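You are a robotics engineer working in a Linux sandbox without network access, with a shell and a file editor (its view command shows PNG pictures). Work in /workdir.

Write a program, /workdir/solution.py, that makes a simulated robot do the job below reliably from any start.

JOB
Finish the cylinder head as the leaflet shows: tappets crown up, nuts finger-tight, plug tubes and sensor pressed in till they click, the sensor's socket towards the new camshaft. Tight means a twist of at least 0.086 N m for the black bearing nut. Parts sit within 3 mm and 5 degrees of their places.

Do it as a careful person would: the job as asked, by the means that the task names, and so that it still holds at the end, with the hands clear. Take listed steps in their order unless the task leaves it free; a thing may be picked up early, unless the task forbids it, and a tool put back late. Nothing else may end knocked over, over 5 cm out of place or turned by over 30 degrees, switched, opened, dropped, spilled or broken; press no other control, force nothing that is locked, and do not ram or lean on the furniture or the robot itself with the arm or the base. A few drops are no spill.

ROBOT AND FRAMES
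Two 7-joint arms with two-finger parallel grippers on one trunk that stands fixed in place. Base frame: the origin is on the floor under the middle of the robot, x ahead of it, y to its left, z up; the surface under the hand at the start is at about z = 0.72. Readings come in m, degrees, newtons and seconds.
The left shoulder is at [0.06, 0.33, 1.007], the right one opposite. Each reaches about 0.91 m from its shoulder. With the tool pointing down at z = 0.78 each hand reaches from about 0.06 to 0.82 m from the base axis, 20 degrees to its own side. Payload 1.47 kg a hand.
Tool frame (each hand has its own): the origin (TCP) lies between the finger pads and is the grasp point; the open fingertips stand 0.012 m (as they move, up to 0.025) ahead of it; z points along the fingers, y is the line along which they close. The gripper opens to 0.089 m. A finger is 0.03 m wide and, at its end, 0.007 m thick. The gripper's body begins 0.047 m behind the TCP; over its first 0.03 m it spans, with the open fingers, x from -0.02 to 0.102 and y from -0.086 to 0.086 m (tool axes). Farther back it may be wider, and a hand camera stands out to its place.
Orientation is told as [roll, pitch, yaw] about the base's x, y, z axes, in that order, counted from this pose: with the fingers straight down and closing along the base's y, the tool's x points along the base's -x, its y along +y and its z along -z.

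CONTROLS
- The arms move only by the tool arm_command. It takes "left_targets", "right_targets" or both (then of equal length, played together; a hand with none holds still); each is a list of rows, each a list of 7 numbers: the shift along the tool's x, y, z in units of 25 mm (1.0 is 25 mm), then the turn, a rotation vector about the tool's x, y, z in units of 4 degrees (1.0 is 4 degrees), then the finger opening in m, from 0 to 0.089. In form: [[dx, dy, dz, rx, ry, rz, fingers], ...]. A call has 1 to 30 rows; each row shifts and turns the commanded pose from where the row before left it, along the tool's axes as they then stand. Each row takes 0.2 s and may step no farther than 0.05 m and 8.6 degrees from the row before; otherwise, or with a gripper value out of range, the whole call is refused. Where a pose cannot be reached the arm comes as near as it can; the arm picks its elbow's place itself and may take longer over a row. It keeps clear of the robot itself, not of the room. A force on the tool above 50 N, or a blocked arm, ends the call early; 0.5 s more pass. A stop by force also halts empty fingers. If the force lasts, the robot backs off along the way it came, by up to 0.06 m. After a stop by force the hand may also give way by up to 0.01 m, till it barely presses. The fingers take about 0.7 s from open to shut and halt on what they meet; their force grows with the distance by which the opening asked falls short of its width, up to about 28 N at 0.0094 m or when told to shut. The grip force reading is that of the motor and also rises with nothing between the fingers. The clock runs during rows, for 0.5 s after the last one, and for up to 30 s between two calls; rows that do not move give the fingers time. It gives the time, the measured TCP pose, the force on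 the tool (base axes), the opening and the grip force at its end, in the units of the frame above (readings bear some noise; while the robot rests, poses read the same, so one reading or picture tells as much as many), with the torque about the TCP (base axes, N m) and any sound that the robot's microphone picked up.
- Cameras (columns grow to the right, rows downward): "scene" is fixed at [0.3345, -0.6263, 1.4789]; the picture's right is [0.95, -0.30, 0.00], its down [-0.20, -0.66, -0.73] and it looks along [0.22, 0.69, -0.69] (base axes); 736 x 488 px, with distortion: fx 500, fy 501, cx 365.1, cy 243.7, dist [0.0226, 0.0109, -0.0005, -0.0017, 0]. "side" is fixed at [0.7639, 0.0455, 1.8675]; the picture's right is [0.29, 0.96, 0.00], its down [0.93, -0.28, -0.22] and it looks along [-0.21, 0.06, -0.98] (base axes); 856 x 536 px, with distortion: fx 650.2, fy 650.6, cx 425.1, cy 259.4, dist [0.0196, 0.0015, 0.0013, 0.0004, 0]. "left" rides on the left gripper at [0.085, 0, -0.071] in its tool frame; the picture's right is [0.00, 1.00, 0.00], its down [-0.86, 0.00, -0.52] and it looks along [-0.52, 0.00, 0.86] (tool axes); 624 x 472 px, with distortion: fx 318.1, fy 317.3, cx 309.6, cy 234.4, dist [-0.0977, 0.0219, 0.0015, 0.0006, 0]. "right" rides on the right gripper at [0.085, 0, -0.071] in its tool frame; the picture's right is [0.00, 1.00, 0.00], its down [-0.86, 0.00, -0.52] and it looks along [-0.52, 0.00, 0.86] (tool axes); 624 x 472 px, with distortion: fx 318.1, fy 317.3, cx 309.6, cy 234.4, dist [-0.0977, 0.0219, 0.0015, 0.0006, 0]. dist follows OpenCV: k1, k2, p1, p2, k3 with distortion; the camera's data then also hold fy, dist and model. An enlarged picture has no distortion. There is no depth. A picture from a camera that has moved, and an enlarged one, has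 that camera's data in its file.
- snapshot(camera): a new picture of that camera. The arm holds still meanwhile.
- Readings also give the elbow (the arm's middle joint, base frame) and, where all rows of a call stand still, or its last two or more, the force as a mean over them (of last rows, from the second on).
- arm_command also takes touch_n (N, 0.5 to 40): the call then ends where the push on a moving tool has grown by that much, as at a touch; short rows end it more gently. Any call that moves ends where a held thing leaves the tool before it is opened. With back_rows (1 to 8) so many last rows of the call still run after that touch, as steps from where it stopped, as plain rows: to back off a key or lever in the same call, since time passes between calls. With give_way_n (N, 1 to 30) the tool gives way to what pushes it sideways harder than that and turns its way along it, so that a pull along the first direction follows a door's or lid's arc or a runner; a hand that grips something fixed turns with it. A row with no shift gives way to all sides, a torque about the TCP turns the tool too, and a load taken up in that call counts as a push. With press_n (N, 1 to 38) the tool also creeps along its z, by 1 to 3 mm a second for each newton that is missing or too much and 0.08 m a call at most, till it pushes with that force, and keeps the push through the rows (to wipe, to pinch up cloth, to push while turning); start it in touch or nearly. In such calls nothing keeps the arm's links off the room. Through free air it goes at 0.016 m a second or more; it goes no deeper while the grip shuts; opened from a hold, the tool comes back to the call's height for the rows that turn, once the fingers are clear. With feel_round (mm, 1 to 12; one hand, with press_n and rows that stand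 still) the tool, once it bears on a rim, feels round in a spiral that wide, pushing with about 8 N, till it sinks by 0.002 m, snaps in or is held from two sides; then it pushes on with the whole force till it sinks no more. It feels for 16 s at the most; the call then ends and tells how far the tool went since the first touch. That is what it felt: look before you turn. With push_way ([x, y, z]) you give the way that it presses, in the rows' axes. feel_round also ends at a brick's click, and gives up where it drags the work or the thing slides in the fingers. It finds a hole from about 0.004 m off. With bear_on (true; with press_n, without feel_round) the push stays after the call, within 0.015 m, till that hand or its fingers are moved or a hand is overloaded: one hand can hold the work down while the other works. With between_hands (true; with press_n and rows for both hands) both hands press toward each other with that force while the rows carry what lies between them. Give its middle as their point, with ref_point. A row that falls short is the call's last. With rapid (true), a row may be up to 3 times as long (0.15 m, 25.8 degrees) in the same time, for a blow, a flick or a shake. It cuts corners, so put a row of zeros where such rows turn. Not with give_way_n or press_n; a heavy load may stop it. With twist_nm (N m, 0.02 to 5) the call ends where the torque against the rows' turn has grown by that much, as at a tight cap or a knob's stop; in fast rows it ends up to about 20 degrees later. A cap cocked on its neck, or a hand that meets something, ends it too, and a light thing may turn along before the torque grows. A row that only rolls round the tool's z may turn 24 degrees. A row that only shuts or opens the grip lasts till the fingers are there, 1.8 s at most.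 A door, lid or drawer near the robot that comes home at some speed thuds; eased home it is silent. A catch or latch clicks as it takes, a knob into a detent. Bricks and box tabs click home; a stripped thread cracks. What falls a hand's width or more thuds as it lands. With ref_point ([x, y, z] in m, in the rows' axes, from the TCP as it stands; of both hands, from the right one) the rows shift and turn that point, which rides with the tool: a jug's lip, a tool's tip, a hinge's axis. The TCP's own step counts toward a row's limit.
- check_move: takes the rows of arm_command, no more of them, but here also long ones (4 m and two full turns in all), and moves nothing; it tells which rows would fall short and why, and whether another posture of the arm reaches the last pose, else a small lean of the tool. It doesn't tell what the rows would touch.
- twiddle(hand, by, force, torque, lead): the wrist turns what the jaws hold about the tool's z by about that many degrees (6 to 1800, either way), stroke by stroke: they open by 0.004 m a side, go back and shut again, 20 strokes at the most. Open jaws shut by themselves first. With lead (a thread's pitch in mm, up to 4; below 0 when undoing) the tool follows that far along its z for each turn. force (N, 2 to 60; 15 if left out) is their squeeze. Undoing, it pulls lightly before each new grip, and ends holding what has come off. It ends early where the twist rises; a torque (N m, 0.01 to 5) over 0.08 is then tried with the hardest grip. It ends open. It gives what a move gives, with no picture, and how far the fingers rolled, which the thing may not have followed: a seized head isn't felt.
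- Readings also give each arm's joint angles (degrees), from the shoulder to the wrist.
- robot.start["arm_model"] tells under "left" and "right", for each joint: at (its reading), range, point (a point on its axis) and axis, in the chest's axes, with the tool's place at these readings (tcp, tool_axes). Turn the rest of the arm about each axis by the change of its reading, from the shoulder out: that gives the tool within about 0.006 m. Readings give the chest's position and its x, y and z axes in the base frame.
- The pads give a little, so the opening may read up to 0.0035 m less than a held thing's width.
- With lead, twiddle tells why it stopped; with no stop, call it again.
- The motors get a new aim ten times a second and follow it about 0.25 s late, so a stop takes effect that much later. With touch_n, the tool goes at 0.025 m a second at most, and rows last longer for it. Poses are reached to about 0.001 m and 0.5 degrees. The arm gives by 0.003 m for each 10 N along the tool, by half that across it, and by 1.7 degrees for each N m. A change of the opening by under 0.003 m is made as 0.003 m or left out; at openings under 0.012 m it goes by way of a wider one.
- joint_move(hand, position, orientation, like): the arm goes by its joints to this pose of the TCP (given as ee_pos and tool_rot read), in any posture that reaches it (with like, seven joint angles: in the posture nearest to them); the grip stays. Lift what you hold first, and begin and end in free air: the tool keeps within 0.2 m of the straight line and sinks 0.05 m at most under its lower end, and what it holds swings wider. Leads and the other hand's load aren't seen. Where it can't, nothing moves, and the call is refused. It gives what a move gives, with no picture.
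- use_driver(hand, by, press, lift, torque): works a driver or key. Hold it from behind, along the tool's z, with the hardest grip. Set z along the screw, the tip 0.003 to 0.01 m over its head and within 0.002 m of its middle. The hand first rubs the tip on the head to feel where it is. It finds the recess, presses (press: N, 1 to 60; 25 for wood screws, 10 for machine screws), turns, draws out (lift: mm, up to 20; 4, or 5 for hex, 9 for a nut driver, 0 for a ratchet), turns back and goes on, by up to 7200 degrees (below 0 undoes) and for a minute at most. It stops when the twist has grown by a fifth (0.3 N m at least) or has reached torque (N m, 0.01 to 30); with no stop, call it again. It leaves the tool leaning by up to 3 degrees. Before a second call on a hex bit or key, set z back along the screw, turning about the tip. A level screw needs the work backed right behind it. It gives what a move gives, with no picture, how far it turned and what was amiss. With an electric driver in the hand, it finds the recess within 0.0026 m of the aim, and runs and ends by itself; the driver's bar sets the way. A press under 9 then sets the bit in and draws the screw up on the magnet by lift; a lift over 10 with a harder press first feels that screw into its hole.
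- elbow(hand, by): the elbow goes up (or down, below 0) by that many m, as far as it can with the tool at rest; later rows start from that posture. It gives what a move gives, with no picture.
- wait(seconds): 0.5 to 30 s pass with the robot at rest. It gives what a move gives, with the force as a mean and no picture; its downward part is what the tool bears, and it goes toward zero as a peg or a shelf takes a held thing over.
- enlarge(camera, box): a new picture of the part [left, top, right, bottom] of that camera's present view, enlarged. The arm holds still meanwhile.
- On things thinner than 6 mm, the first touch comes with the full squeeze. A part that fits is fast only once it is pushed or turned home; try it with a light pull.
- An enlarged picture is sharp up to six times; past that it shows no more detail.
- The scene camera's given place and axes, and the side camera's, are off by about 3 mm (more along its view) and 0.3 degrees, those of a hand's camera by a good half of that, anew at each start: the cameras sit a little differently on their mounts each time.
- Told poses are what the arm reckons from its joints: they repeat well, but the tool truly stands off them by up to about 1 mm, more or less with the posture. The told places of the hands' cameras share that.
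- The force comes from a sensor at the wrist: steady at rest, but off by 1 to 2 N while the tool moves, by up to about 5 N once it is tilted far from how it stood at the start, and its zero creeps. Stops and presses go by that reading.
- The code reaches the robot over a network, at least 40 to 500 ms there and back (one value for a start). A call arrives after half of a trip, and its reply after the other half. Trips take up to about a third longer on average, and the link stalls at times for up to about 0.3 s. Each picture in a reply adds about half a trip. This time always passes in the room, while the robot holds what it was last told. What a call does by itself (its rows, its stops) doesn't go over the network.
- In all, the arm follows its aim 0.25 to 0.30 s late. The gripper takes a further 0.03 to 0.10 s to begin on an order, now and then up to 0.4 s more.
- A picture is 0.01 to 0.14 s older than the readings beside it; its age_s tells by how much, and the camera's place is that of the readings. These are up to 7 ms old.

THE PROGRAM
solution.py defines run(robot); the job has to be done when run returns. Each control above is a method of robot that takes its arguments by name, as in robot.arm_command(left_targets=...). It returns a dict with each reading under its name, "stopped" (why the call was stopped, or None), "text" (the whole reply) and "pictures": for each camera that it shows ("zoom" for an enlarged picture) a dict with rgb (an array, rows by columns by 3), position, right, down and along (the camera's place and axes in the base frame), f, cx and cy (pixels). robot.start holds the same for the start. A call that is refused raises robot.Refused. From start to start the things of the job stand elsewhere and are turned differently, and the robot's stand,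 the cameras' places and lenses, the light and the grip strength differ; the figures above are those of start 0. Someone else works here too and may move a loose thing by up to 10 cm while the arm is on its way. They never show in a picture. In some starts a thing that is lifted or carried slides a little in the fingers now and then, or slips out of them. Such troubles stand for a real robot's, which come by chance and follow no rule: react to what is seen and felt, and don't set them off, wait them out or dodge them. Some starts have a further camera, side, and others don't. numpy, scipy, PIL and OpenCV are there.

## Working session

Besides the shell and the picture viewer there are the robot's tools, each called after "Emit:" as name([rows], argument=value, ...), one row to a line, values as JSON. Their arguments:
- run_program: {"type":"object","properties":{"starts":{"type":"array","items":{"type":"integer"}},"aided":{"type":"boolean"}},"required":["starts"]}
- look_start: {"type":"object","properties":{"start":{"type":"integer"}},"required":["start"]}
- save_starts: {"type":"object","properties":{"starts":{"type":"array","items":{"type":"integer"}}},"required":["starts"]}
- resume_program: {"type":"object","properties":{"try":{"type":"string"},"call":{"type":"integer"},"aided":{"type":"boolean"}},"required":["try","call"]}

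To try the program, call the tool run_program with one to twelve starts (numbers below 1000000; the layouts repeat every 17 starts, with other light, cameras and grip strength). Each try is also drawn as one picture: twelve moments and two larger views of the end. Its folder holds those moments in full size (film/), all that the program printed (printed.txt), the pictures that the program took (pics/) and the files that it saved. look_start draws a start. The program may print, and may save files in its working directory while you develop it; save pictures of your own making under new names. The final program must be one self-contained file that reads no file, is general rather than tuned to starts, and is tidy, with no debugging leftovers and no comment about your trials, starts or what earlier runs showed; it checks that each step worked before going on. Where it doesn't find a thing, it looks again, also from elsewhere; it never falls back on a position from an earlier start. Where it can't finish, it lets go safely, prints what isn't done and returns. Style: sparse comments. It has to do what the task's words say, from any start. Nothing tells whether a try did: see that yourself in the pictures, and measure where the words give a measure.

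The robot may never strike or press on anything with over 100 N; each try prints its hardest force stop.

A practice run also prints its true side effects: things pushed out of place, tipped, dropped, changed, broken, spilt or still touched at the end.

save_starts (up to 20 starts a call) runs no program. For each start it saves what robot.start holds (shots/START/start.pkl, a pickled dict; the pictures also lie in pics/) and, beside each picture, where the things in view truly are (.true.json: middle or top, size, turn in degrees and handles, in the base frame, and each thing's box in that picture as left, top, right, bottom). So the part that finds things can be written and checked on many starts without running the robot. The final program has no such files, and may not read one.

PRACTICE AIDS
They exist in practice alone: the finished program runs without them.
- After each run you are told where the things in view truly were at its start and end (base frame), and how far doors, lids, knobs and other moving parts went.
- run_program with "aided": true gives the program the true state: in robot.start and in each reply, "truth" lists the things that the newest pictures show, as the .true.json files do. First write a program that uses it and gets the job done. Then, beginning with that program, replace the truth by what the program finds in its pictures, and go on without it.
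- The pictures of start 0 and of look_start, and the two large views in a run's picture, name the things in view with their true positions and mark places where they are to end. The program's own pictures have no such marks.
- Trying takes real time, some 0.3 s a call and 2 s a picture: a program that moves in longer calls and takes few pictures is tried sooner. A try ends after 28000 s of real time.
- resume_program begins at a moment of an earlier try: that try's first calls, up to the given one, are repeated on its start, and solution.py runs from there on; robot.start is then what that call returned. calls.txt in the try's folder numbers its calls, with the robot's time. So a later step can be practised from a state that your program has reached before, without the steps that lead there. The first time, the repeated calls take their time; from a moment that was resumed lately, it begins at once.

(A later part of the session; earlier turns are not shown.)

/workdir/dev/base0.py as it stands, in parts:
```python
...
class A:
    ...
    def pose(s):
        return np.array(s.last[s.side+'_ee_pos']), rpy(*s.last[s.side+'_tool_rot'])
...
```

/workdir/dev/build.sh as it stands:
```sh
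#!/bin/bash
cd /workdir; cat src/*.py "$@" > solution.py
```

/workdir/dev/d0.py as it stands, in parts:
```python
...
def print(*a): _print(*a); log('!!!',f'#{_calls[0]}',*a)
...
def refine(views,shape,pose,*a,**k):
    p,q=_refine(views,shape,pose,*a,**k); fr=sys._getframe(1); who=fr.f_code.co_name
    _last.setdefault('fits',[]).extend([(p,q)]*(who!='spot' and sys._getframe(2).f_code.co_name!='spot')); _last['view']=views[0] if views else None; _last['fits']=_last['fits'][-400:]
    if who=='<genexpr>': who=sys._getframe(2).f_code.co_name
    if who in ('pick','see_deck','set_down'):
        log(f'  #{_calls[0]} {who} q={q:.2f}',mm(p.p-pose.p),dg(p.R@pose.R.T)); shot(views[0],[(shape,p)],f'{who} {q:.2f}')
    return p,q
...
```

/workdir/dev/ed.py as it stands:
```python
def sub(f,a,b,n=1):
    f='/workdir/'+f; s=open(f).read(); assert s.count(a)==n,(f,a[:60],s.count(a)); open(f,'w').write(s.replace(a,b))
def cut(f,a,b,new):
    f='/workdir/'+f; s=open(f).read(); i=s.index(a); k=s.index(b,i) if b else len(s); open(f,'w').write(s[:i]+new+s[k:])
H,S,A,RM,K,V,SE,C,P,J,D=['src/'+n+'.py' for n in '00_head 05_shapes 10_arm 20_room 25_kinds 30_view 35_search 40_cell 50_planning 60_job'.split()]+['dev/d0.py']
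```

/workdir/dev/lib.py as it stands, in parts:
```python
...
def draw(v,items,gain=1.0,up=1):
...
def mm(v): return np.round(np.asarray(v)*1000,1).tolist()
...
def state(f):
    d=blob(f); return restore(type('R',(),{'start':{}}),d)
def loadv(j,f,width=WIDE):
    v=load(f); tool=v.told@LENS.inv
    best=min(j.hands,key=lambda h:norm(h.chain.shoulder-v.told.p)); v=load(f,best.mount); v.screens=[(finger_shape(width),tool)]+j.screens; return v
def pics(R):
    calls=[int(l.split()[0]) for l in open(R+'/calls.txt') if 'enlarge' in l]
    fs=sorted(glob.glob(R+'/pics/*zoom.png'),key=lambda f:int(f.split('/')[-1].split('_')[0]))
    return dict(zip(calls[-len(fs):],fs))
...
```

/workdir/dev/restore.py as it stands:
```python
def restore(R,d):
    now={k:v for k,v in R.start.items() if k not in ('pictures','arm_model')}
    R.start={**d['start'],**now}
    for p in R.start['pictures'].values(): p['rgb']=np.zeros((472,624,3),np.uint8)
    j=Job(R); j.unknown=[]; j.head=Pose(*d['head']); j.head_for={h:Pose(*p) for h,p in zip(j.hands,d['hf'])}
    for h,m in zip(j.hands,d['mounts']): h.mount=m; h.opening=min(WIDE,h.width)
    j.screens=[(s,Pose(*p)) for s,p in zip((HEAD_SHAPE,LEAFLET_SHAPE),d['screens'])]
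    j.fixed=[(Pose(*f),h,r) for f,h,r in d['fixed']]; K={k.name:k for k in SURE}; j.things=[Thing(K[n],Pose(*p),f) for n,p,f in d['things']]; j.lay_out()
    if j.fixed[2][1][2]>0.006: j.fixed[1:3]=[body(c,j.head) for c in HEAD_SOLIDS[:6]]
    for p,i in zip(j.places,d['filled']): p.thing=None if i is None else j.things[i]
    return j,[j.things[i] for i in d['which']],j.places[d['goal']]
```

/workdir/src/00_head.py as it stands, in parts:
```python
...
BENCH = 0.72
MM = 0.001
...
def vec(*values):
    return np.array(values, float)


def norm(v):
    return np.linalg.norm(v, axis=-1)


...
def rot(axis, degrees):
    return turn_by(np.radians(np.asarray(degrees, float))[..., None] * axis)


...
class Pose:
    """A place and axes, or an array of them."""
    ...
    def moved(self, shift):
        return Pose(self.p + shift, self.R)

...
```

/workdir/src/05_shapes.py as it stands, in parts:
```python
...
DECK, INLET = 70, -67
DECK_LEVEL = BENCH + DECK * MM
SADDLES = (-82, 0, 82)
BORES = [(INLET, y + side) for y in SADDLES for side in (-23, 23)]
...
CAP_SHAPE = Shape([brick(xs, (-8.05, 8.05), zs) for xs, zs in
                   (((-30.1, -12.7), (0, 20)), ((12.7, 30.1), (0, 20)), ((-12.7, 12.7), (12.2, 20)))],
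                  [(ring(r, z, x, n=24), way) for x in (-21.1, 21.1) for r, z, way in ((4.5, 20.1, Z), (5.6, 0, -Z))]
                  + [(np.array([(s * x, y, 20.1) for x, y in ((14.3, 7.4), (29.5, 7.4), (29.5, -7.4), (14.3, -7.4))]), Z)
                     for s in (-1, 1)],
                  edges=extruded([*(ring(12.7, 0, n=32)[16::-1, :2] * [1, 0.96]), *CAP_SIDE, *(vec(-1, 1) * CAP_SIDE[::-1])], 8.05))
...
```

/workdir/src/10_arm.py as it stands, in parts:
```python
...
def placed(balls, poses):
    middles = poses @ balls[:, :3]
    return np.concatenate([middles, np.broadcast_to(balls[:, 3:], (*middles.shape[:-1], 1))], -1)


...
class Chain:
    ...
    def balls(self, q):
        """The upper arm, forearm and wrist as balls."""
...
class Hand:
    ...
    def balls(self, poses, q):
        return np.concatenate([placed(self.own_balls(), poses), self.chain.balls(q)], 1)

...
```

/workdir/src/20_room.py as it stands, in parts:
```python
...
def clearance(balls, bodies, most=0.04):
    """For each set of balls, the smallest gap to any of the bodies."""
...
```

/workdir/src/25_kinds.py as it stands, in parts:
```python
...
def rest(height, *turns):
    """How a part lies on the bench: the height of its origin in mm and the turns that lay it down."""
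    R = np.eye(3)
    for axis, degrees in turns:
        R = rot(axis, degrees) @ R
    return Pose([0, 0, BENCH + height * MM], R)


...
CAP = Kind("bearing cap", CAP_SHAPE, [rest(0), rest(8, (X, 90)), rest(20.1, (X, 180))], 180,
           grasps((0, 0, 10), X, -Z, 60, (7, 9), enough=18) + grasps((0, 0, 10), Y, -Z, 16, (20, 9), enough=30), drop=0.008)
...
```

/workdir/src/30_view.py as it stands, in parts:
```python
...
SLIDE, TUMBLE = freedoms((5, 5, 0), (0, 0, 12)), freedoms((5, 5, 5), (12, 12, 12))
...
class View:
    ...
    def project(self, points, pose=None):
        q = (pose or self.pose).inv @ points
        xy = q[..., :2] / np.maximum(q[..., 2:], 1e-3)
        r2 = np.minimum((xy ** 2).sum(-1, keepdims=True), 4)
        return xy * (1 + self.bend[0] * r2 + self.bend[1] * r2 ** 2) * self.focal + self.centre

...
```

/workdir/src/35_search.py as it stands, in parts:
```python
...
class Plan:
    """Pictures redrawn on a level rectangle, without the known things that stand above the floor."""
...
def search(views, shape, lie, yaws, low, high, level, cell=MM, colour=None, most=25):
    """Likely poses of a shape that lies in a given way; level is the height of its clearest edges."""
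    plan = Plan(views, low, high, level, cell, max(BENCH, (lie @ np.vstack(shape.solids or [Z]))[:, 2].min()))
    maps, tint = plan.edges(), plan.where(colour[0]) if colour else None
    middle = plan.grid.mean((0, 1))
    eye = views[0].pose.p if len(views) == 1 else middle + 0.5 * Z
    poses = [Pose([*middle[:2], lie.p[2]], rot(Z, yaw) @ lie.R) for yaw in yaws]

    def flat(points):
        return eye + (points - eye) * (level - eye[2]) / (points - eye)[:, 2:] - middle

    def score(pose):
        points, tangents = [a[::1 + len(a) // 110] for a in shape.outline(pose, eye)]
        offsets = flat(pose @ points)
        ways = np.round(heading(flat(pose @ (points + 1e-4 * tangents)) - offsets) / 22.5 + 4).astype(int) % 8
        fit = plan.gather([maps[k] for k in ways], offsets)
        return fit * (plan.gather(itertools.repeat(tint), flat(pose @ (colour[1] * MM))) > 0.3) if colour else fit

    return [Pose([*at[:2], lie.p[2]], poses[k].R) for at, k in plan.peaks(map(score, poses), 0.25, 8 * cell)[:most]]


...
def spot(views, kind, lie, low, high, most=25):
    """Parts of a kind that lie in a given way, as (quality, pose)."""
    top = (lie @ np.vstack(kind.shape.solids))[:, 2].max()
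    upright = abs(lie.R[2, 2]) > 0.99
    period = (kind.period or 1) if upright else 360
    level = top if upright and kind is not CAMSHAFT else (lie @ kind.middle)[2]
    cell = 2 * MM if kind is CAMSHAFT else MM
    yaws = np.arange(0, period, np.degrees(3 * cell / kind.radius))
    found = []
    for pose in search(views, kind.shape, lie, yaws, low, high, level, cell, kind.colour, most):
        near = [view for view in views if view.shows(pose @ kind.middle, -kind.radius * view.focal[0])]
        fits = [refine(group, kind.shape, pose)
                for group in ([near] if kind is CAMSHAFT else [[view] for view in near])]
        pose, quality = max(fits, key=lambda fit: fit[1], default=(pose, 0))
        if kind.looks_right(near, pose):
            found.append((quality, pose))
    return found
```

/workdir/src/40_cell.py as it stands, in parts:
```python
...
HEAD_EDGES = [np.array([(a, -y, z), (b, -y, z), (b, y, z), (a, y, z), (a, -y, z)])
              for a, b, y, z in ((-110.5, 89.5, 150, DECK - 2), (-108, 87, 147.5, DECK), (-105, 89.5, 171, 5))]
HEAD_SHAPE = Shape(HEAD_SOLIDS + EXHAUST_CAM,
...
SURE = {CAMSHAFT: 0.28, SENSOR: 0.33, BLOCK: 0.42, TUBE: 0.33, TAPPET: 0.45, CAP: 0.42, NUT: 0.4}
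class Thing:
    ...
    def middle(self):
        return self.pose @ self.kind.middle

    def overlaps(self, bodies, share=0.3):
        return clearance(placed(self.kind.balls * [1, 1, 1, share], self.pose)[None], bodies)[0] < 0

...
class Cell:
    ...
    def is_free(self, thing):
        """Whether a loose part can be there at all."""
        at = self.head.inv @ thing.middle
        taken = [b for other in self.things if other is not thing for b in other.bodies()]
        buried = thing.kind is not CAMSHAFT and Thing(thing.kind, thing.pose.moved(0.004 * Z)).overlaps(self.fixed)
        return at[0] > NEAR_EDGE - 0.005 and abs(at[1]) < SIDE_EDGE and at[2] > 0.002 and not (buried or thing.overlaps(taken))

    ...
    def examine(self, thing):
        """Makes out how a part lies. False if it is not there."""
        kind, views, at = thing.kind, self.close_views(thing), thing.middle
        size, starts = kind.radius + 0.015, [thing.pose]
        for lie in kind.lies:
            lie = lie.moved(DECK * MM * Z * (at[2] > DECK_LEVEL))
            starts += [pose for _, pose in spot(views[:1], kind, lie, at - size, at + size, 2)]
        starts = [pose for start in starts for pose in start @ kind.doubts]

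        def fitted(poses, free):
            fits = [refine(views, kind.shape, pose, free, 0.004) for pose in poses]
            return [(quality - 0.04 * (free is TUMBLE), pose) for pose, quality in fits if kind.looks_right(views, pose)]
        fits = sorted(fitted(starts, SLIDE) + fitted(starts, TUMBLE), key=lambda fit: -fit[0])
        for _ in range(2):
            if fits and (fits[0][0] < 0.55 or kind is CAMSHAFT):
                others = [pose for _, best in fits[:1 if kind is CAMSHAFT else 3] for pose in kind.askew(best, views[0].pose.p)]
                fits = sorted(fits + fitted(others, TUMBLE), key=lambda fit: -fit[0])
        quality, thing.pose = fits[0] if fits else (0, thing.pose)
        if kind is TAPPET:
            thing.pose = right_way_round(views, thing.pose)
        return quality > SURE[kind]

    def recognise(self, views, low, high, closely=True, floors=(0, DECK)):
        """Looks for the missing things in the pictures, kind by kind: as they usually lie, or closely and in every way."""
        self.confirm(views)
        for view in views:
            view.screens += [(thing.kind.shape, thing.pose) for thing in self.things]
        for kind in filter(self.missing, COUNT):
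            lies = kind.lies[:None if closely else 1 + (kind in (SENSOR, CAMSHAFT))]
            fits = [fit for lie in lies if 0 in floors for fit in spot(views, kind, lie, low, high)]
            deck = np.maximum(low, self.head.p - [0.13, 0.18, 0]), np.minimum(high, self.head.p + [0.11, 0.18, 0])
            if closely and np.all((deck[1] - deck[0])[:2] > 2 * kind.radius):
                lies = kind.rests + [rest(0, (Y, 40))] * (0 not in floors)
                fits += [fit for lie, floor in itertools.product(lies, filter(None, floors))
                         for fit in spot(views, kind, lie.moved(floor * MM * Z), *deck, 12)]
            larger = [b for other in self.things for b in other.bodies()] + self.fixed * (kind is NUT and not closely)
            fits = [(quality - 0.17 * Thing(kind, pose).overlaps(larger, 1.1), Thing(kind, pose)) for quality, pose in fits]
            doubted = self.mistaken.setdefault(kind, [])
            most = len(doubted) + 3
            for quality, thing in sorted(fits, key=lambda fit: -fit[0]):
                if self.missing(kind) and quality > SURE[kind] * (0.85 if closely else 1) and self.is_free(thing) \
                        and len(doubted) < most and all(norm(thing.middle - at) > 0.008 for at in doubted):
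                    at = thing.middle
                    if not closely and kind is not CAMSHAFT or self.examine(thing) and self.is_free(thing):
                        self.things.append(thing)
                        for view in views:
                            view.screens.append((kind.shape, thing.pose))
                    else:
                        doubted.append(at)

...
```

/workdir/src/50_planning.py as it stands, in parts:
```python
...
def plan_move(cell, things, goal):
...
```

```bash
cd /workdir/dev && rm -f /tmp/m.png && cat > a.py <<'EOF'
from lib import *
R='../runs/035_start65'; ps=pics(R)
j,th,goal=state(R+'/state09_0590.pkl')
v=loadv(j,ps[565]); v.screens+=[(t.kind.shape,t.pose) for t in j.things]
best=[]
for a in (-50,-35,35,50):
  for y in (-0.125,-0.132,-0.139):
    for x in (-0.06,-0.067,-0.074):
      Rr=j.head.R@rot(Y,a); p=Pose(j.head@vec(x,y,0.102)-Rr@CAP.middle,Rr)
      best.append(refine([v],CAP_SHAPE,p,TUMBLE,0.004))
p,q=max(best,key=lambda f:f[1]); print(q,mm(p@CAP.middle),p.R[2])
im=draw(v,[(CAP_SHAPE,p)],1.3,2)
for r in HEAD_EDGES: cv2.polylines(im,[(v.project(j.head@(r*MM))*2).astype(np.int32)],False,(0,0,255),1)
cv2.imwrite('/tmp/m.png',im[60:560,650:1200])
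EOF
python3 a.py
```

```text
0.7604244291667188 [440.4, -81.2, 819.9] [0.8 0.  0.6]
```

View /tmp/m.png

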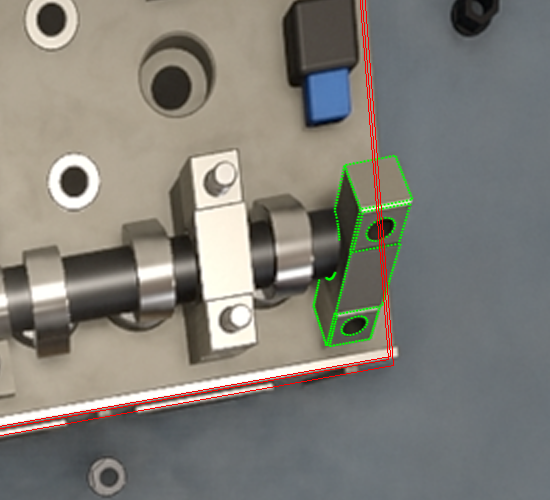

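```bash
cd /workdir/dev && cat > e_.py <<'EOF'
from ed import *
sub(C,'''((-110.5, 89.5, 150, DECK - 2), (-108, 87, 147.5, DECK), (-105, 89.5, 171, 5))''','''((-110, 89.5, 150, DECK), (-106, 89.5, 150, DECK), (-105, 89.5, 171, 5))''')
sub(C,'''[rest(0, (Y, 40))] * (0 not in floors)''','''[rest(0, (Y, tilt)) for tilt in (25, 50) if 0 not in floors]''')
sub(C,'''*deck, 12)]''','''*deck, 20)]''')
EOF
python3 e_.py; cat > a.py <<'EOF'
from lib import *
R='../runs/035_start65'; ps=pics(R)
j,th,goal=state(R+'/state09_0590.pkl')
end=j.head@vec(-0.01,-0.1,0.1)
v=loadv(j,ps[565]); v.screens+=[(t.kind.shape,t.pose) for t in j.things]
for fl in (70,93,116):
  for lie in [rest(0,(Y,25)),rest(0,(Y,50))]:
    fs=sorted(spot([v],CAP,lie.moved(fl*MM*Z),end-0.13,end+0.13,20),key=lambda f:-f[0])[:3]
    print(fl,lie.R[2,2].round(1),[(round(q,2),(p@CAP.middle*1000).round().astype(int).tolist(),j.is_free(Thing(CAP,p))) for q,p in fs])
EOF
python3 a.py | sed 's/np.float64//g;s/np.True_/T/g;s/np.False_/F/g'
```

```text
70 0.9 []
70 0.6 []
93 0.9 [(0.27, [489, -71, 822], True)]
93 0.6 [(0.36, [414, -70, 819], True), (0.35, [415, -64, 819], True), (0.31, [429, -73, 819], True)]
116 0.9 [(0.36, [449, 51, 845], True), (0.35, [441, -23, 845], False), (0.34, [447, 41, 845], True)]
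116 0.6 [(0.39, [414, -55, 842], False), (0.35, [413, -56, 842], True), (0.28, [418, -44, 842], True)]
```

```bash
cd /workdir/dev && cat > a.py <<'EOF'
from lib import *
import lib
R='../runs/035_start65'; ps=pics(R)
j,th,goal=state(R+'/state09_0590.pkl')
end=j.head@vec(-0.01,-0.1,0.1)
v=loadv(j,ps[565]); v.screens+=[(t.kind.shape,t.pose) for t in j.things]
P0=lib.Plan
for floor in (0.79,0.83,0.9):
 lib.Plan=lambda v,l,h,he,c,f: P0(v,l,h,he,c,floor)
 for fl in (93,):
  for lie in [rest(0,(Y,25)),rest(0,(Y,50))]:
    lie=lie.moved(fl*MM*Z)
    ps_=search([v],CAP_SHAPE,lie,np.arange(0,360,5),end-0.13,end+0.13,(lie@CAP.middle)[2],most=60)
    ds=[norm(p@CAP.middle-vec(.4404,-.0812,.8199)) for p in ps_]; k=int(np.argmin(ds)) if ds else 0
    print(floor,lie.R[2,2].round(1),len(ps_),k,ds and (round(ds[k]*1000),[round(refine([v],CAP_SHAPE,ps_[k],f,0.004)[1],2) for f in (SLIDE,TUMBLE)]))
EOF
python3 a.py | sed 's/np.float64//g;s/np.True_/T/g;s/np.False_/F/g'; sed -n '/^def adjust/,$p' ../src/30_view.py
```

```text
0.79 0.9 0 0 []
0.79 0.6 6 3 (1, [0.63, 0.75])
0.83 0.9 51 16 (4, [0.25, 0.29])
0.83 0.6 59 11 (4, [0.63, 0.75])
0.9 0.9 52 17 (4, [0.25, 0.29])
0.9 0.6 60 11 (4, [0.63, 0.75])
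def adjust(views, shape, model, count, reach, whole=True):
    """Fits the numbers x of model(x, view) -> (the shape's pose, the camera's pose). Gives x and the fit's quality."""
    x = np.zeros(count)
    for wide in (reach, reach / 3, reach / 6):
        found = []
        for view in views:
            pose, view.pose = model(x, view)
            found.append(Edges(view, shape, pose, 2 * wide))
        found, base = [edges for edges in found if len(edges.uv) > 5], x
        if not found:
            return x, 0.0
        slopes = [np.array([e.shift(*model(x + 1e-3 * step, e.view)) / 1e-3 for step in np.eye(count)]).T for e in found]
        for blur in np.geomspace(wide, wide / 3, 8):
            normal, right = np.eye(count), -x
            for edges, J in zip(found, slopes):
                ways, weights, _ = edges.pull(J @ (x - base), max(blur * edges.scale, 0.8))
                normal, right = normal + J.T * weights @ J / 4, right + J.T @ (weights * ways) / 4
            x = x + np.linalg.solve(normal, right)
    matched = [e.pull(J @ (x - base), max(0.00025 * e.scale, 1.0))[2] for e, J in zip(found, slopes)]
    shown = 2 * sum(e.share for e in found) if whole else sum(map(len, matched)) / 40
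    return x, float(np.concatenate(matched).mean() * min(1, shown))


def refine(views, shape, pose, free=SLIDE, reach=0.003, whole=True):
    """The pose near the given one at which the outline lies on the pictures' edges, and the share that does."""
    x, quality = adjust(views, shape, lambda x, view: (pose.varied(x @ free), view.pose), len(free), reach, whole)
    return pose.varied(x @ free), quality


def enlarged(hand, points, screens=()):
    """An enlarged picture from the hand's camera that takes in the points."""
    lens = hand.lens
    uv = lens.project(points, hand.pose @ LENS)
    low, high = np.clip([uv.min(0), uv.max(0)], 0, lens.size)
    half = np.clip(((high - low) / lens.size).max(), 1 / 6, 1) * lens.size / 2
    middle = np.clip((low + high) / 2, half, lens.size - half)
    reply = hand.robot.enlarge(camera=hand.side, box=np.r_[middle - half, middle + half].astype(int).tolist())
    view = View(reply["pictures"]["zoom"], hand.mount)
    hand.drift = hand.pose.p - (view.told @ LENS.inv).p
    view.screens = [(finger_shape(hand.width), hand.pose.moved(-hand.drift)), *screens]
    return view


def around(point, radius):
    return point + radius * np.vstack([np.eye(3), -np.eye(3)])
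```

```bash
cd /workdir/dev && cat > e_.py <<'EOF'
from ed import *
sub(SE,'''    plan = Plan(views, low, high, level, cell, max(BENCH, (lie @ np.vstack(shape.solids or [Z]))[:, 2].min()))''',
'''    floor = (lie @ np.vstack(shape.solids or [Z]))[:, 2].min() + 0.04 * (lie.p[2] > PERCH_LEVEL)
    plan = Plan(views, low, high, level, cell, max(BENCH, floor))''')
sub(SE,'''refine(group, kind.shape, pose)''','''refine(group, kind.shape, pose, TUMBLE if lie.p[2] > PERCH_LEVEL else SLIDE)''')
sub(S,'''DECK_LEVEL = BENCH + DECK * MM
''','''DECK_LEVEL, PERCH_LEVEL = BENCH + DECK * MM, BENCH + (DECK + 22) * MM
''')
EOF
python3 e_.py; cat > a.py <<'EOF'
from lib import *
R='../runs/035_start65'; ps=pics(R)
j,th,goal=state(R+'/state09_0590.pkl')
end=j.head@vec(-0.01,-0.1,0.1)
def ex(t):
    print('   cand',mm(t.middle),t.pose.R[2,2].round(1)); return False
j.examine=ex; j.confirm=lambda v:None
v=loadv(j,ps[565]); t=time.time(); j.mistaken={}
j.recognise([v],end-0.11,end+0.11,floors=(DECK,93,116)); print(f'{time.time()-t:.0f}s')
EOF
python3 a.py
```

```text
   cand [452.2, 8.9, 847.7] 0.1
   cand [443.8, 9.4, 848.0] -0.1
   cand [466.4, -69.2, 847.1] 0.3
11s
```

```bash
cd /workdir/dev && cat >> a.py <<'EOF'
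print(mm(v.pose.p)); fs=[]
for fl in (93,116):
  for lie in CAP.rests+[rest(0,(Y,25)),rest(0,(Y,50))]:
    fs+=[(q,p,fl,lie.R[2,2].round(1)) for q,p in spot([v],CAP,lie.moved(fl*MM*Z),end-0.11,end+0.11,20)]
for q,p,fl,z in sorted(fs,key=lambda f:-f[0])[:12]: print(round(q,2),mm(p@CAP.middle),p.R[2,2].round(1),fl,z,j.is_free(Thing(CAP,p)))
EOF
python3 a.py | tail -13
```

```text
[394.0, 49.4, 1219.7]
0.75 [440.5, -81.5, 819.1] 0.6 93 0.6 False
0.75 [440.5, -81.6, 818.8] 0.6 93 0.6 False
0.7 [439.5, -78.4, 828.5] 0.6 116 0.6 True
0.63 [418.5, -46.6, 850.0] -0.1 116 0.0 True
0.62 [444.7, 26.6, 832.4] 0.1 93 0.0 False
0.61 [444.0, -27.9, 842.1] 1.0 116 1.0 False
0.55 [444.8, 26.7, 831.5] -0.1 93 0.0 False
0.54 [441.0, -12.6, 823.9] 1.0 93 1.0 False
0.53 [452.9, 17.0, 844.0] 0.1 116 0.0 True
0.53 [443.9, 1.4, 844.3] -0.1 116 0.0 True
0.52 [446.2, -10.2, 825.6] -0.1 93 0.0 False
0.52 [448.5, 10.5, 829.4] 1.0 93 0.9 False
```

```bash
cd /workdir/dev && cat > e_.py <<'EOF'
from ed import *
sub(C,'''        return clearance(placed(self.kind.balls * [1, 1, 1, share], self.pose)[None], bodies)[0] < 0''',
'''        balls = self.kind.balls[[0, -1]] if self.kind is CAP else self.kind.balls  # a cap's arch may straddle a shaft
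        return clearance(placed(balls * [1, 1, 1, share], self.pose)[None], bodies)[0] < 0''')
EOF
python3 e_.py; cat > a.py <<'EOF'
from lib import *
from pl import chain
R='../runs/035_start65'; ps=pics(R)
j,th,goal=state(R+'/state09_0590.pkl')
end=j.head@vec(-0.01,-0.1,0.1)
def ex(t):
    print('   cand',mm(t.middle),t.pose.R[2,2].round(1)); return norm(t.middle-vec(.4405,-.0815,.819))<0.003
j.examine=ex; j.confirm=lambda v:None
v=loadv(j,ps[565]); t=time.time(); j.mistaken={}
j.recognise([v],end-0.11,end+0.11,floors=(DECK,93,116)); print(f'{time.time()-t:.0f}s')
t=j.things[-1]; t0=time.time()
m=plan_move(j,[t],goal); print(m and (m.cost,m.hand.side,m.width,m.place is goal,m.makeshift),time.time()-t0)
EOF
python3 a.py
```

```text
   cand [440.5, -81.5, 819.0] 0.6
11s
(np.float64(11.556401077571216), 'left', np.float64(0.016), True, False) 0.7926275730133057
```

```bash
cd /workdir/dev && cat > e_.py <<'EOF'
from ed import *
sub(C,'''        return quality > SURE[kind]
''','''        return quality > SURE[kind] + 0.1 * (thing.middle[2] > PERCH_LEVEL)
''')
EOF
python3 e_.py; cd ..; dev/build.sh dev/d0.py; python3 -c "import solution" && echo ok; sed -n '/^class Hand/,$p' src/10_arm.py | cut -c1-160
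```

```text
ok
class Hand:
    def __init__(self, robot, side):
        self.robot, self.side = robot, side
        self.chain = Chain(robot.start, side)
        self.mount, self.lens = np.zeros(6), View(robot.start["pictures"][side])
        self.drift = np.zeros(3)  # from the last picture's frame to the arm's own reckoning
        self.opening = WIDE
        self.held = self.grip = None
        self.held_width, self.clicks = 0.0, 0
        self.read(robot.start)
        self.aim = self.pose

    def read(self, reply):
        def get(name):
            return reply[f"{self.side}_{name}"]
        turn = Rotation.from_euler("xyz", get("tool_rot"), degrees=True).as_matrix()
        self.pose = Pose(get("ee_pos"), turn @ DOWN)
        self.q = np.radians(get("joint angles"))
        self.force, self.moment = np.array(get("ft_force")), np.array(get("moment"))
        self.width = get("gripper_width")
        self.stopped = reply["stopped"]
        self.clicks += any(sound in str(reply.get("heard")) for sound in ("snap", "click"))
        if self.held and ("left the tool" in str(self.stopped) or self.width < self.held_width - 0.007):
            lost, self.held, self.aim = self.held, None, self.pose
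            lost.pose = self.pose @ self.grip.inv
            raise Trouble(f"a {lost.kind.name} slipped out of the fingers")

    def follow(self, poses, **options):
        """Plays the poses, one a row. False if the call was stopped."""
        for first in range(0, len(poses), 30):
            rows, begin = [], self.aim
            for pose in poses[first:first + 30]:
                step = self.aim.inv @ pose
                rows.append([*(step.p / 0.025).tolist(), *(np.degrees(rotvec(step.R)) / 4).tolist(),
                             float(self.opening)])
                self.aim = pose
            self.read(self.robot.arm_command(**{f"{self.side}_targets": rows}, **options))
            if self.stopped or options.keys() & {"press_n", "give_way_n"}:
                way = self.aim.p - begin.p
                if "touch_n" in options and norm(way) > 1e-4 and angle_between(begin.R, self.aim.R) < 1:
                    self.aim = begin.towards(self.aim, (self.pose.p - begin.p) @ way / (way @ way))
                if norm(self.aim.p - self.pose.p) > 0.002 or "touch_n" not in options:
                    self.aim = self.pose
            if self.stopped:
                return False
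        return True

    def line(self, goal, step=0.02, **options):
        return self.follow(between(self.aim, goal, step) or [goal], **options)

    def shift(self, by, step=0.02, **options):
        return self.line(self.aim.moved(by), step, **options)

    def settle(self, goal, within=0.0003):
        """Corrects the aim until the measured pose is the goal."""
        for gain in (1, 0.8, 0.7, 0.6, 0.5):
            miss, turn = goal.p - self.pose.p, rotvec(goal.R @ self.pose.R.T)
            if norm(miss) > 0.012:
                raise Trouble(f"the {self.side} arm does not get there")
            if norm(miss[:2]) < within and abs(miss[2]) < 2 * within and norm(turn) < 0.007:
                return
            self.line(self.aim.varied(gain * np.r_[miss, turn]))

    def fingers(self, opening):
        self.opening = opening
        self.follow([self.aim])

    def rest(self, rows=3, **options):
        return self.follow([self.aim] * rows, **options)

    def lift(self, height):
        """Draws straight up, giving way to whatever the fingers rub on."""
        top = self.pose.p[2] + height
        if not (self.shift(0.024 * Z, 0.003, give_way_n=4) and self.shift((top - self.aim.p[2]) * Z, 0.008)):
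            raise Trouble(f"the {self.side} hand did not come free")

    def feel(self, force, width):
        """Feels round for the way in, pressing straight down."""
        self.rest(2, press_n=force, feel_round=width, push_way=(-self.pose.R[2]).tolist())

    def twiddle(self, **options):
        """Gives how far the fingers rolled."""
        reply = self.robot.twiddle(hand=self.side, **options)
        self.read(reply)
        self.aim, self.opening = self.pose, self.width
        return reply["fingers rolled"]

    def swing(self, pose, q=None):
        """Goes by the joints into the elbow-up posture. False if the call was stopped."""
        angles = Rotation.from_matrix(pose.R @ DOWN).as_euler("xyz", degrees=True)
        like = np.degrees(self.chain.solve(pose[None])[0][0] if q is None else q)
        self.read(self.robot.joint_move(hand=self.side, position=pose.p.tolist(), orientation=angles.tolist(),
                                        like=like.tolist()))
        self.aim = self.pose if self.stopped else pose
        return not self.stopped

    def glide(self, poses):
        """Follows the poses, and brings the elbow back wherever it has wandered off."""
        for first in range(0, len(poses), 6):
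            if not self.follow(poses[first:first + 6]):
                return False
            (q,), (slack,) = self.chain.solve(self.aim[None])
            with contextlib.suppress(self.robot.Refused):
                if abs(self.q[2]) > 0.14 and np.abs(q - self.q).max() < 0.8 and slack > -4 and not self.swing(self.aim, q):
                    return False
        return True

    def cross(self, postures):
        """Goes through the postures by a joint move, or by rows where that is refused."""
        path = Pose(*self.chain.forward(postures)[:2])
        try:
            return self.swing(path[-1], postures[-1])
        except self.robot.Refused:
            return self.glide(through([self.aim, *path], 0.04))

    def stands_upright(self, point):
        """Whether the hand can work straight down on a part at this point."""
        return self.chain.solve(Pose(point + 0.085 * Z, tool_axes(180))[None])[1][0] > 1

    def present_grasp(self):
        return Grasps([(self.grip.p, self.grip.R, self.width, 0)])

    def own_balls(self):
        own = hand_balls(max(self.opening, self.width))
        return np.vstack([own, placed(self.held.kind.balls, self.grip.inv)]) if self.held else own

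    def balls(self, poses, q):
        return np.concatenate([placed(self.own_balls(), poses), self.chain.balls(q)], 1)

    def bodies(self, pose, q):
        """This arm and its foot, as the other arm has to keep clear of them."""
        balls = np.vstack([self.chain.balls(q[None])[0], [[*pose @ (-0.1 * Z), 0.1]]])
        foot = body(post(110, -300, 90), Pose(self.chain.shoulder))
        return [(Pose(ball[:3]), np.full(3, ball[3]), ball[3]) for ball in balls] + [foot]
```

Emit:
run_program(starts=[71,72,73,74,75,76])

```text
start 71: the program ran to its end; ended at 3208 s after 1180 calls; force stops 0; side effects: none; picture: runs/037_start71/film.png
truly, at the start (base frame, m): bucket tappet middle [0.604, 0.324, 0.732], turned -109.0 degrees; bucket tappet middle [0.514, 0.571, 0.732], turned 118.0 degrees; bucket tappet middle [0.506, 0.411, 0.732], turned 59.0 degrees; bucket tappet middle [0.411, 0.35, 0.732], turned -45.0 degrees; bucket tappet middle [0.492, 0.499, 0.732], turned 167.0 degrees; bucket tappet middle [0.308, 0.383, 0.732], turned 32.0 degrees; inlet camshaft middle [0.327, 0.111, 0.75], turned -90.0 degrees; bearing cap middle [0.512, -0.3, 0.73], turned -174.0 degrees; bearing cap middle [0.563, -0.118, 0.73], turned -160.0 degrees; bearing cap middle [0.655, 0.034, 0.73], turned 50.0 degrees; black bearing nut middle [0.665, -0.273, 0.725], turned -51.0 degrees; black bearing nut middle [0.59, -0.236, 0.725], turned 136.0 degrees; plug tube middle [0.775, 0.389, 0.733], turned 154.0 degrees; black bearing nut middle [0.376, -0.12, 0.725], turned -102.0 degrees; black bearing nut middle [0.352, -0.157, 0.725], turned 87.0 degrees; plug tube middle [0.631, 0.412, 0.733], turned 128.0 degrees
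truly, at the end (base frame, m): bucket tappet middle [0.448, 0.039, 0.788], turned -48.0 degrees; bucket tappet middle [0.448, 0.157, 0.788], turned 2.0 degrees; bucket tappet middle [0.448, 0.075, 0.788], turned -122.0 degrees; bucket tappet middle [0.448, -0.007, 0.788], turned 130.0 degrees; bucket tappet middle [0.448, 0.121, 0.788], turned 153.0 degrees; bucket tappet middle [0.448, 0.203, 0.788], turned -106.0 degrees; inlet camshaft middle [0.448, 0.111, 0.815], turned -90.0 degrees; bearing cap middle [0.448, 0.016, 0.826], turned -90.0 degrees; bearing cap middle [0.448, 0.181, 0.826], turned 90.0 degrees; bearing cap middle [0.448, 0.098, 0.826], turned 90.0 degrees; black bearing nut middle [0.469, 0.18, 0.841], turned 73.0 degrees; black bearing nut middle [0.427, 0.18, 0.841], turned -45.0 degrees; plug tube middle [0.515, 0.18, 0.808], turned 32.0 degrees; black bearing nut middle [0.427, 0.098, 0.841], turned 16.0 degrees; black bearing nut middle [0.469, 0.098, 0.841], turned -165.0 degrees; plug tube middle [0.515, 0.016, 0.808], turned 98.0 degrees
Trying again: the fingers did not close well on the tappet.
Trying again: a bearing cap slipped out of the fingers.
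Trying again: a nut slipped out of the fingers.
Trying again: the plug tube is not where it was.

start 72: the program ran to its end; ended at 3183 s after 1281 calls; force stops 0; side effects: none; picture: runs/037_start72/film.png
truly, at the start (base frame, m): bucket tappet middle [0.737, 0.459, 0.732], turned 120.0 degrees; bucket tappet middle [0.38, 0.311, 0.732], turned 113.0 degrees; bucket tappet middle [0.645, 0.238, 0.732], turned -57.0 degrees; bucket tappet middle [0.51, 0.395, 0.732], turned 86.0 degrees; bucket tappet middle [0.267, 0.197, 0.732], turned -18.0 degrees; bucket tappet middle [0.368, 0.447, 0.732], turned -71.0 degrees; inlet camshaft middle [0.327, 0.111, 0.75], turned -90.0 degrees; bearing cap middle [0.661, -0.066, 0.73], turned -103.0 degrees; bearing cap middle [0.66, -0.136, 0.73], turned -23.0 degrees; bearing cap middle [0.484, -0.14, 0.73], turned 34.0 degrees; black bearing nut middle [0.4, -0.39, 0.725], turned -38.0 degrees; black bearing nut middle [0.56, -0.11, 0.725], turned 69.0 degrees; plug tube middle [0.504, 0.5, 0.733], turned 15.0 degrees; black bearing nut middle [0.39, -0.161, 0.725], turned -57.0 degrees; black bearing nut middle [0.369, -0.246, 0.725], turned -126.0 degrees; plug tube middle [0.514, 0.325, 0.733], turned -116.0 degrees
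truly, at the end (base frame, m): bucket tappet middle [0.448, 0.203, 0.788], turned 105.0 degrees; bucket tappet middle [0.448, 0.075, 0.788], turned 143.0 degrees; bucket tappet middle [0.448, 0.039, 0.788], turned 49.0 degrees; bucket tappet middle [0.448, 0.121, 0.788], turned -34.0 degrees; bucket tappet middle [0.448, -0.007, 0.788], turned 99.0 degrees; bucket tappet middle [0.448, 0.157, 0.788], turned 173.0 degrees; inlet camshaft middle [0.448, 0.111, 0.815], turned -90.0 degrees; bearing cap middle [0.448, 0.181, 0.826], turned -90.0 degrees; bearing cap middle [0.448, 0.098, 0.826], turned 90.0 degrees; bearing cap middle [0.448, 0.016, 0.826], turned 90.0 degrees; black bearing nut middle [0.469, 0.098, 0.841], turned 134.0 degrees; black bearing nut middle [0.469, 0.016, 0.841], turned -165.0 degrees; plug tube middle [0.515, 0.016, 0.808], turned -62.0 degrees; black bearing nut middle [0.427, 0.098, 0.841], turned 77.0 degrees; black bearing nut middle [0.469, 0.18, 0.841], turned 134.0 degrees; plug tube middle [0.515, 0.18, 0.808], turned 105.0 degrees
Trying again: a tappet slipped out of the fingers.
Trying again: a nut slipped out of the fingers.
Trying again: a nut slipped out of the fingers.
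Trying again: the fingers met something at the nut.

start 73: the program ran to its end; ended at 2696 s after 954 calls; force stops 0; side effects: none; picture: runs/037_start73/film.png
truly, at the start (base frame, m): bucket tappet middle [0.617, 0.19, 0.732], turned -87.0 degrees; bucket tappet middle [0.383, 0.204, 0.732], turned 64.0 degrees; bucket tappet middle [0.569, 0.195, 0.732], turned -92.0 degrees; bucket tappet middle [0.337, 0.145, 0.732], turned 6.0 degrees; bucket tappet middle [0.716, 0.111, 0.732], turned 175.0 degrees; bucket tappet middle [0.405, 0.143, 0.732], turned 104.0 degrees; inlet camshaft middle [0.327, -0.089, 0.75], turned -90.0 degrees; bearing cap middle [0.672, -0.066, 0.73], turned 53.0 degrees; bearing cap middle [0.658, -0.19, 0.73], turned -35.0 degrees; bearing cap middle [0.373, -0.32, 0.73], turned 55.0 degrees; black bearing nut middle [0.437, -0.439, 0.725], turned 137.0 degrees; black bearing nut middle [0.393, -0.494, 0.725], turned -169.0 degrees; plug tube middle [0.64, 0.336, 0.733], turned -39.0 degrees; black bearing nut middle [0.472, -0.32, 0.725], turned 75.0 degrees; black bearing nut middle [0.372, -0.428, 0.725], turned 41.0 degrees; plug tube middle [0.639, 0.038, 0.733], turned -154.0 degrees
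truly, at the end (base frame, m): bucket tappet middle [0.448, -0.043, 0.788], turned -64.0 degrees; bucket tappet middle [0.448, -0.125, 0.788], turned -167.0 degrees; bucket tappet middle [0.448, -0.08, 0.788], turned -112.0 degrees; bucket tappet middle [0.448, -0.161, 0.788], turned 128.0 degrees; bucket tappet middle [0.448, 0.003, 0.788], turned -168.0 degrees; bucket tappet middle [0.448, -0.207, 0.788], turned 167.0 degrees; inlet camshaft middle [0.448, -0.089, 0.815], turned -90.0 degrees; bearing cap middle [0.448, -0.02, 0.826], turned 90.0 degrees; bearing cap middle [0.448, -0.102, 0.826], turned 90.0 degrees; bearing cap middle [0.448, -0.184, 0.826], turned -90.0 degrees; black bearing nut middle [0.469, -0.184, 0.841], turned -105.0 degrees; black bearing nut middle [0.427, -0.102, 0.841], turned -43.0 degrees; plug tube middle [0.515, -0.02, 0.808], turned -178.0 degrees; black bearing nut middle [0.427, -0.184, 0.841], turned -162.0 degrees; black bearing nut middle [0.427, -0.02, 0.841], turned -164.0 degrees; plug tube middle [0.515, -0.184, 0.808], turned 60.0 degrees
Trying again: the fingers did not close well on the plug tube.

start 74: the program ran to its end; ended at 2946 s after 1056 calls; force stops 0; side effects: none; picture: runs/037_start74/film.png
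truly, at the start (base frame, m): bucket tappet middle [0.736, 0.058, 0.732], turned -99.0 degrees; bucket tappet middle [0.468, 0.122, 0.732], turned 23.0 degrees; bucket tappet middle [0.774, 0.005, 0.732], turned 28.0 degrees; bucket tappet middle [0.538, 0.186, 0.732], turned -138.0 degrees; bucket tappet middle [0.391, 0.357, 0.732], turned 96.0 degrees; bucket tappet middle [0.606, 0.264, 0.732], turned -79.0 degrees; inlet camshaft middle [0.287, 0.008, 0.74], turned 87.0 degrees; bearing cap middle [0.47, -0.346, 0.73], turned -88.0 degrees; bearing cap middle [0.607, -0.329, 0.73], turned 10.0 degrees; bearing cap middle [0.603, -0.47, 0.73], turned -62.0 degrees; black bearing nut middle [0.382, -0.201, 0.725], turned 173.0 degrees; black bearing nut middle [0.543, -0.526, 0.725], turned 2.0 degrees; plug tube middle [0.639, -0.066, 0.733], turned -119.0 degrees; black bearing nut middle [0.504, -0.503, 0.725], turned 153.0 degrees; black bearing nut middle [0.513, -0.409, 0.725], turned 0.0 degrees; plug tube middle [0.369, 0.12, 0.733], turned 32.0 degrees
truly, at the end (base frame, m): bucket tappet middle [0.448, -0.044, 0.788], turned -131.0 degrees; bucket tappet middle [0.448, -0.207, 0.788], turned 87.0 degrees; bucket tappet middle [0.448, 0.003, 0.788], turned -33.0 degrees; bucket tappet middle [0.448, -0.161, 0.788], turned -79.0 degrees; bucket tappet middle [0.448, -0.08, 0.788], turned 113.0 degrees; bucket tappet middle [0.448, -0.125, 0.788], turned -71.0 degrees; inlet camshaft middle [0.448, -0.089, 0.815], turned -90.0 degrees; bearing cap middle [0.448, -0.184, 0.826], turned 90.0 degrees; bearing cap middle [0.448, -0.02, 0.826], turned 90.0 degrees; bearing cap middle [0.448, -0.102, 0.826], turned 90.0 degrees; black bearing nut middle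 [0.469, -0.02, 0.841], turned -47.0 degrees; black bearing nut middle [0.469, -0.102, 0.841], turned 134.0 degrees; plug tube middle [0.515, -0.102, 0.808], turned -162.0 degrees; black bearing nut middle [0.427, -0.102, 0.841], turned -102.0 degrees; black bearing nut middle [0.469, -0.184, 0.841], turned 135.0 degrees; plug tube middle [0.515, -0.184, 0.808], turned -15.0 degrees
Trying again: a tappet slipped out of the fingers.
Looking from elsewhere: the left arm was stopped on its way.
Trying again: the fingers met something at the nut.
Trying again: a plug tube slipped out of the fingers.

start 75: the program ran to its end; ended at 2734 s after 973 calls; force stops 0; side effects: none; picture: runs/037_start75/film.png
truly, at the start (base frame, m): bucket tappet middle [0.695, 0.264, 0.732], turned -108.0 degrees; bucket tappet middle [0.482, 0.432, 0.732], turned 1.0 degrees; bucket tappet middle [0.501, 0.532, 0.732], turned 16.0 degrees; bucket tappet middle [0.375, 0.517, 0.732], turned -23.0 degrees; bucket tappet middle [0.676, 0.115, 0.732], turned 60.0 degrees; bucket tappet middle [0.67, 0.371, 0.732], turned 25.0 degrees; inlet camshaft middle [0.327, 0.111, 0.75], turned -90.0 degrees; bearing cap middle [0.438, -0.22, 0.73], turned -153.0 degrees; bearing cap middle [0.551, -0.345, 0.73], turned -14.0 degrees; bearing cap middle [0.659, -0.138, 0.73], turned 6.0 degrees; black bearing nut middle [0.608, -0.104, 0.725], turned 178.0 degrees; black bearing nut middle [0.268, 0.16, 0.725], turned 55.0 degrees; plug tube middle [0.316, 0.422, 0.733], turned 166.0 degrees; black bearing nut middle [0.399, -0.099, 0.725], turned 130.0 degrees; black bearing nut middle [0.348, -0.129, 0.725], turned 148.0 degrees; plug tube middle [0.703, 0.441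, 0.733], turned 136.0 degrees
truly, at the end (base frame, m): bucket tappet middle [0.448, 0.039, 0.788], turned 85.0 degrees; bucket tappet middle [0.448, 0.075, 0.788], turned 165.0 degrees; bucket tappet middle [0.448, 0.202, 0.788], turned 1.0 degrees; bucket tappet middle [0.448, 0.157, 0.788], turned -46.0 degrees; bucket tappet middle [0.448, -0.008, 0.788], turned -113.0 degrees; bucket tappet middle [0.448, 0.121, 0.788], turned 18.0 degrees; inlet camshaft middle [0.448, 0.112, 0.815], turned -90.0 degrees; bearing cap middle [0.448, 0.016, 0.826], turned -91.0 degrees; bearing cap middle [0.448, 0.18, 0.826], turned 90.0 degrees; bearing cap middle [0.448, 0.099, 0.826], turned 90.0 degrees; black bearing nut middle [0.469, 0.016, 0.841], turned -47.0 degrees; black bearing nut middle [0.427, 0.098, 0.841], turned 135.0 degrees; plug tube middle [0.515, 0.098, 0.808], turned 75.0 degrees; black bearing nut middle [0.427, 0.016, 0.841], turned 135.0 degrees; black bearing nut middle [0.427, 0.18, 0.841], turned -104.0 degrees; plug tube middle [0.515, 0.18, 0.808], turned 31.0 degrees
Trying again: a tappet slipped out of the fingers.

start 76: the program ran to its end; ended at 3099 s after 1153 calls; force stops 0; side effects: none; picture: runs/037_start76/film.png
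truly, at the start (base frame, m): bucket tappet middle [0.732, 0.276, 0.732], turned -4.0 degrees; bucket tappet middle [0.392, 0.25, 0.732], turned 52.0 degrees; bucket tappet middle [0.602, 0.259, 0.732], turned 70.0 degrees; bucket tappet middle [0.539, 0.306, 0.732], turned 180.0 degrees; bucket tappet middle [0.808, 0.214, 0.732], turned 105.0 degrees; bucket tappet middle [0.488, 0.25, 0.732], turned 81.0 degrees; inlet camshaft middle [0.427, 0.011, 0.75], turned -90.0 degrees; bearing cap middle [0.597, -0.381, 0.73], turned 71.0 degrees; bearing cap middle [0.449, -0.394, 0.73], turned -176.0 degrees; bearing cap middle [0.495, -0.361, 0.73], turned -172.0 degrees; black bearing nut middle [0.742, -0.129, 0.725], turned -95.0 degrees; black bearing nut middle [0.637, -0.213, 0.725], turned -121.0 degrees; plug tube middle [0.522, 0.189, 0.733], turned 88.0 degrees; black bearing nut middle [0.454, -0.224, 0.725], turned -127.0 degrees; black bearing nut middle [0.599, -0.205, 0.725], turned -106.0 degrees; plug tube middle [0.626, 0.328, 0.733], turned -177.0 degrees
truly, at the end (base frame, m): bucket tappet middle [0.548, 0.057, 0.788], turned -122.0 degrees; bucket tappet middle [0.548, -0.107, 0.788], turned 168.0 degrees; bucket tappet middle [0.548, -0.025, 0.788], turned -96.0 degrees; bucket tappet middle [0.548, 0.021, 0.788], turned -172.0 degrees; bucket tappet middle [0.548, 0.102, 0.788], turned 180.0 degrees; bucket tappet middle [0.548, -0.061, 0.788], turned -79.0 degrees; inlet camshaft middle [0.548, 0.011, 0.815], turned -90.0 degrees; bearing cap middle [0.548, -0.002, 0.826], turned 90.0 degrees; bearing cap middle [0.548, 0.08, 0.826], turned -90.0 degrees; bearing cap middle [0.548, -0.084, 0.826], turned -90.0 degrees; black bearing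 nut middle [0.569, 0.08, 0.841], turned 13.0 degrees; black bearing nut middle [0.569, -0.084, 0.841], turned 14.0 degrees; plug tube middle [0.615, -0.002, 0.808], turned 165.0 degrees; black bearing nut middle [0.527, -0.002, 0.841], turned 17.0 degrees; black bearing nut middle [0.527, -0.084, 0.841], turned 74.0 degrees; plug tube middle [0.615, -0.084, 0.808], turned 75.0 degrees
Trying again: the fingers did not close well on the tappet.
Trying again: a tappet slipped out of the fingers.
Trying again: a tappet slipped out of the fingers.
Trying again: a bearing cap slipped out of the fingers.
Trying again: the nut is not where it was.
```

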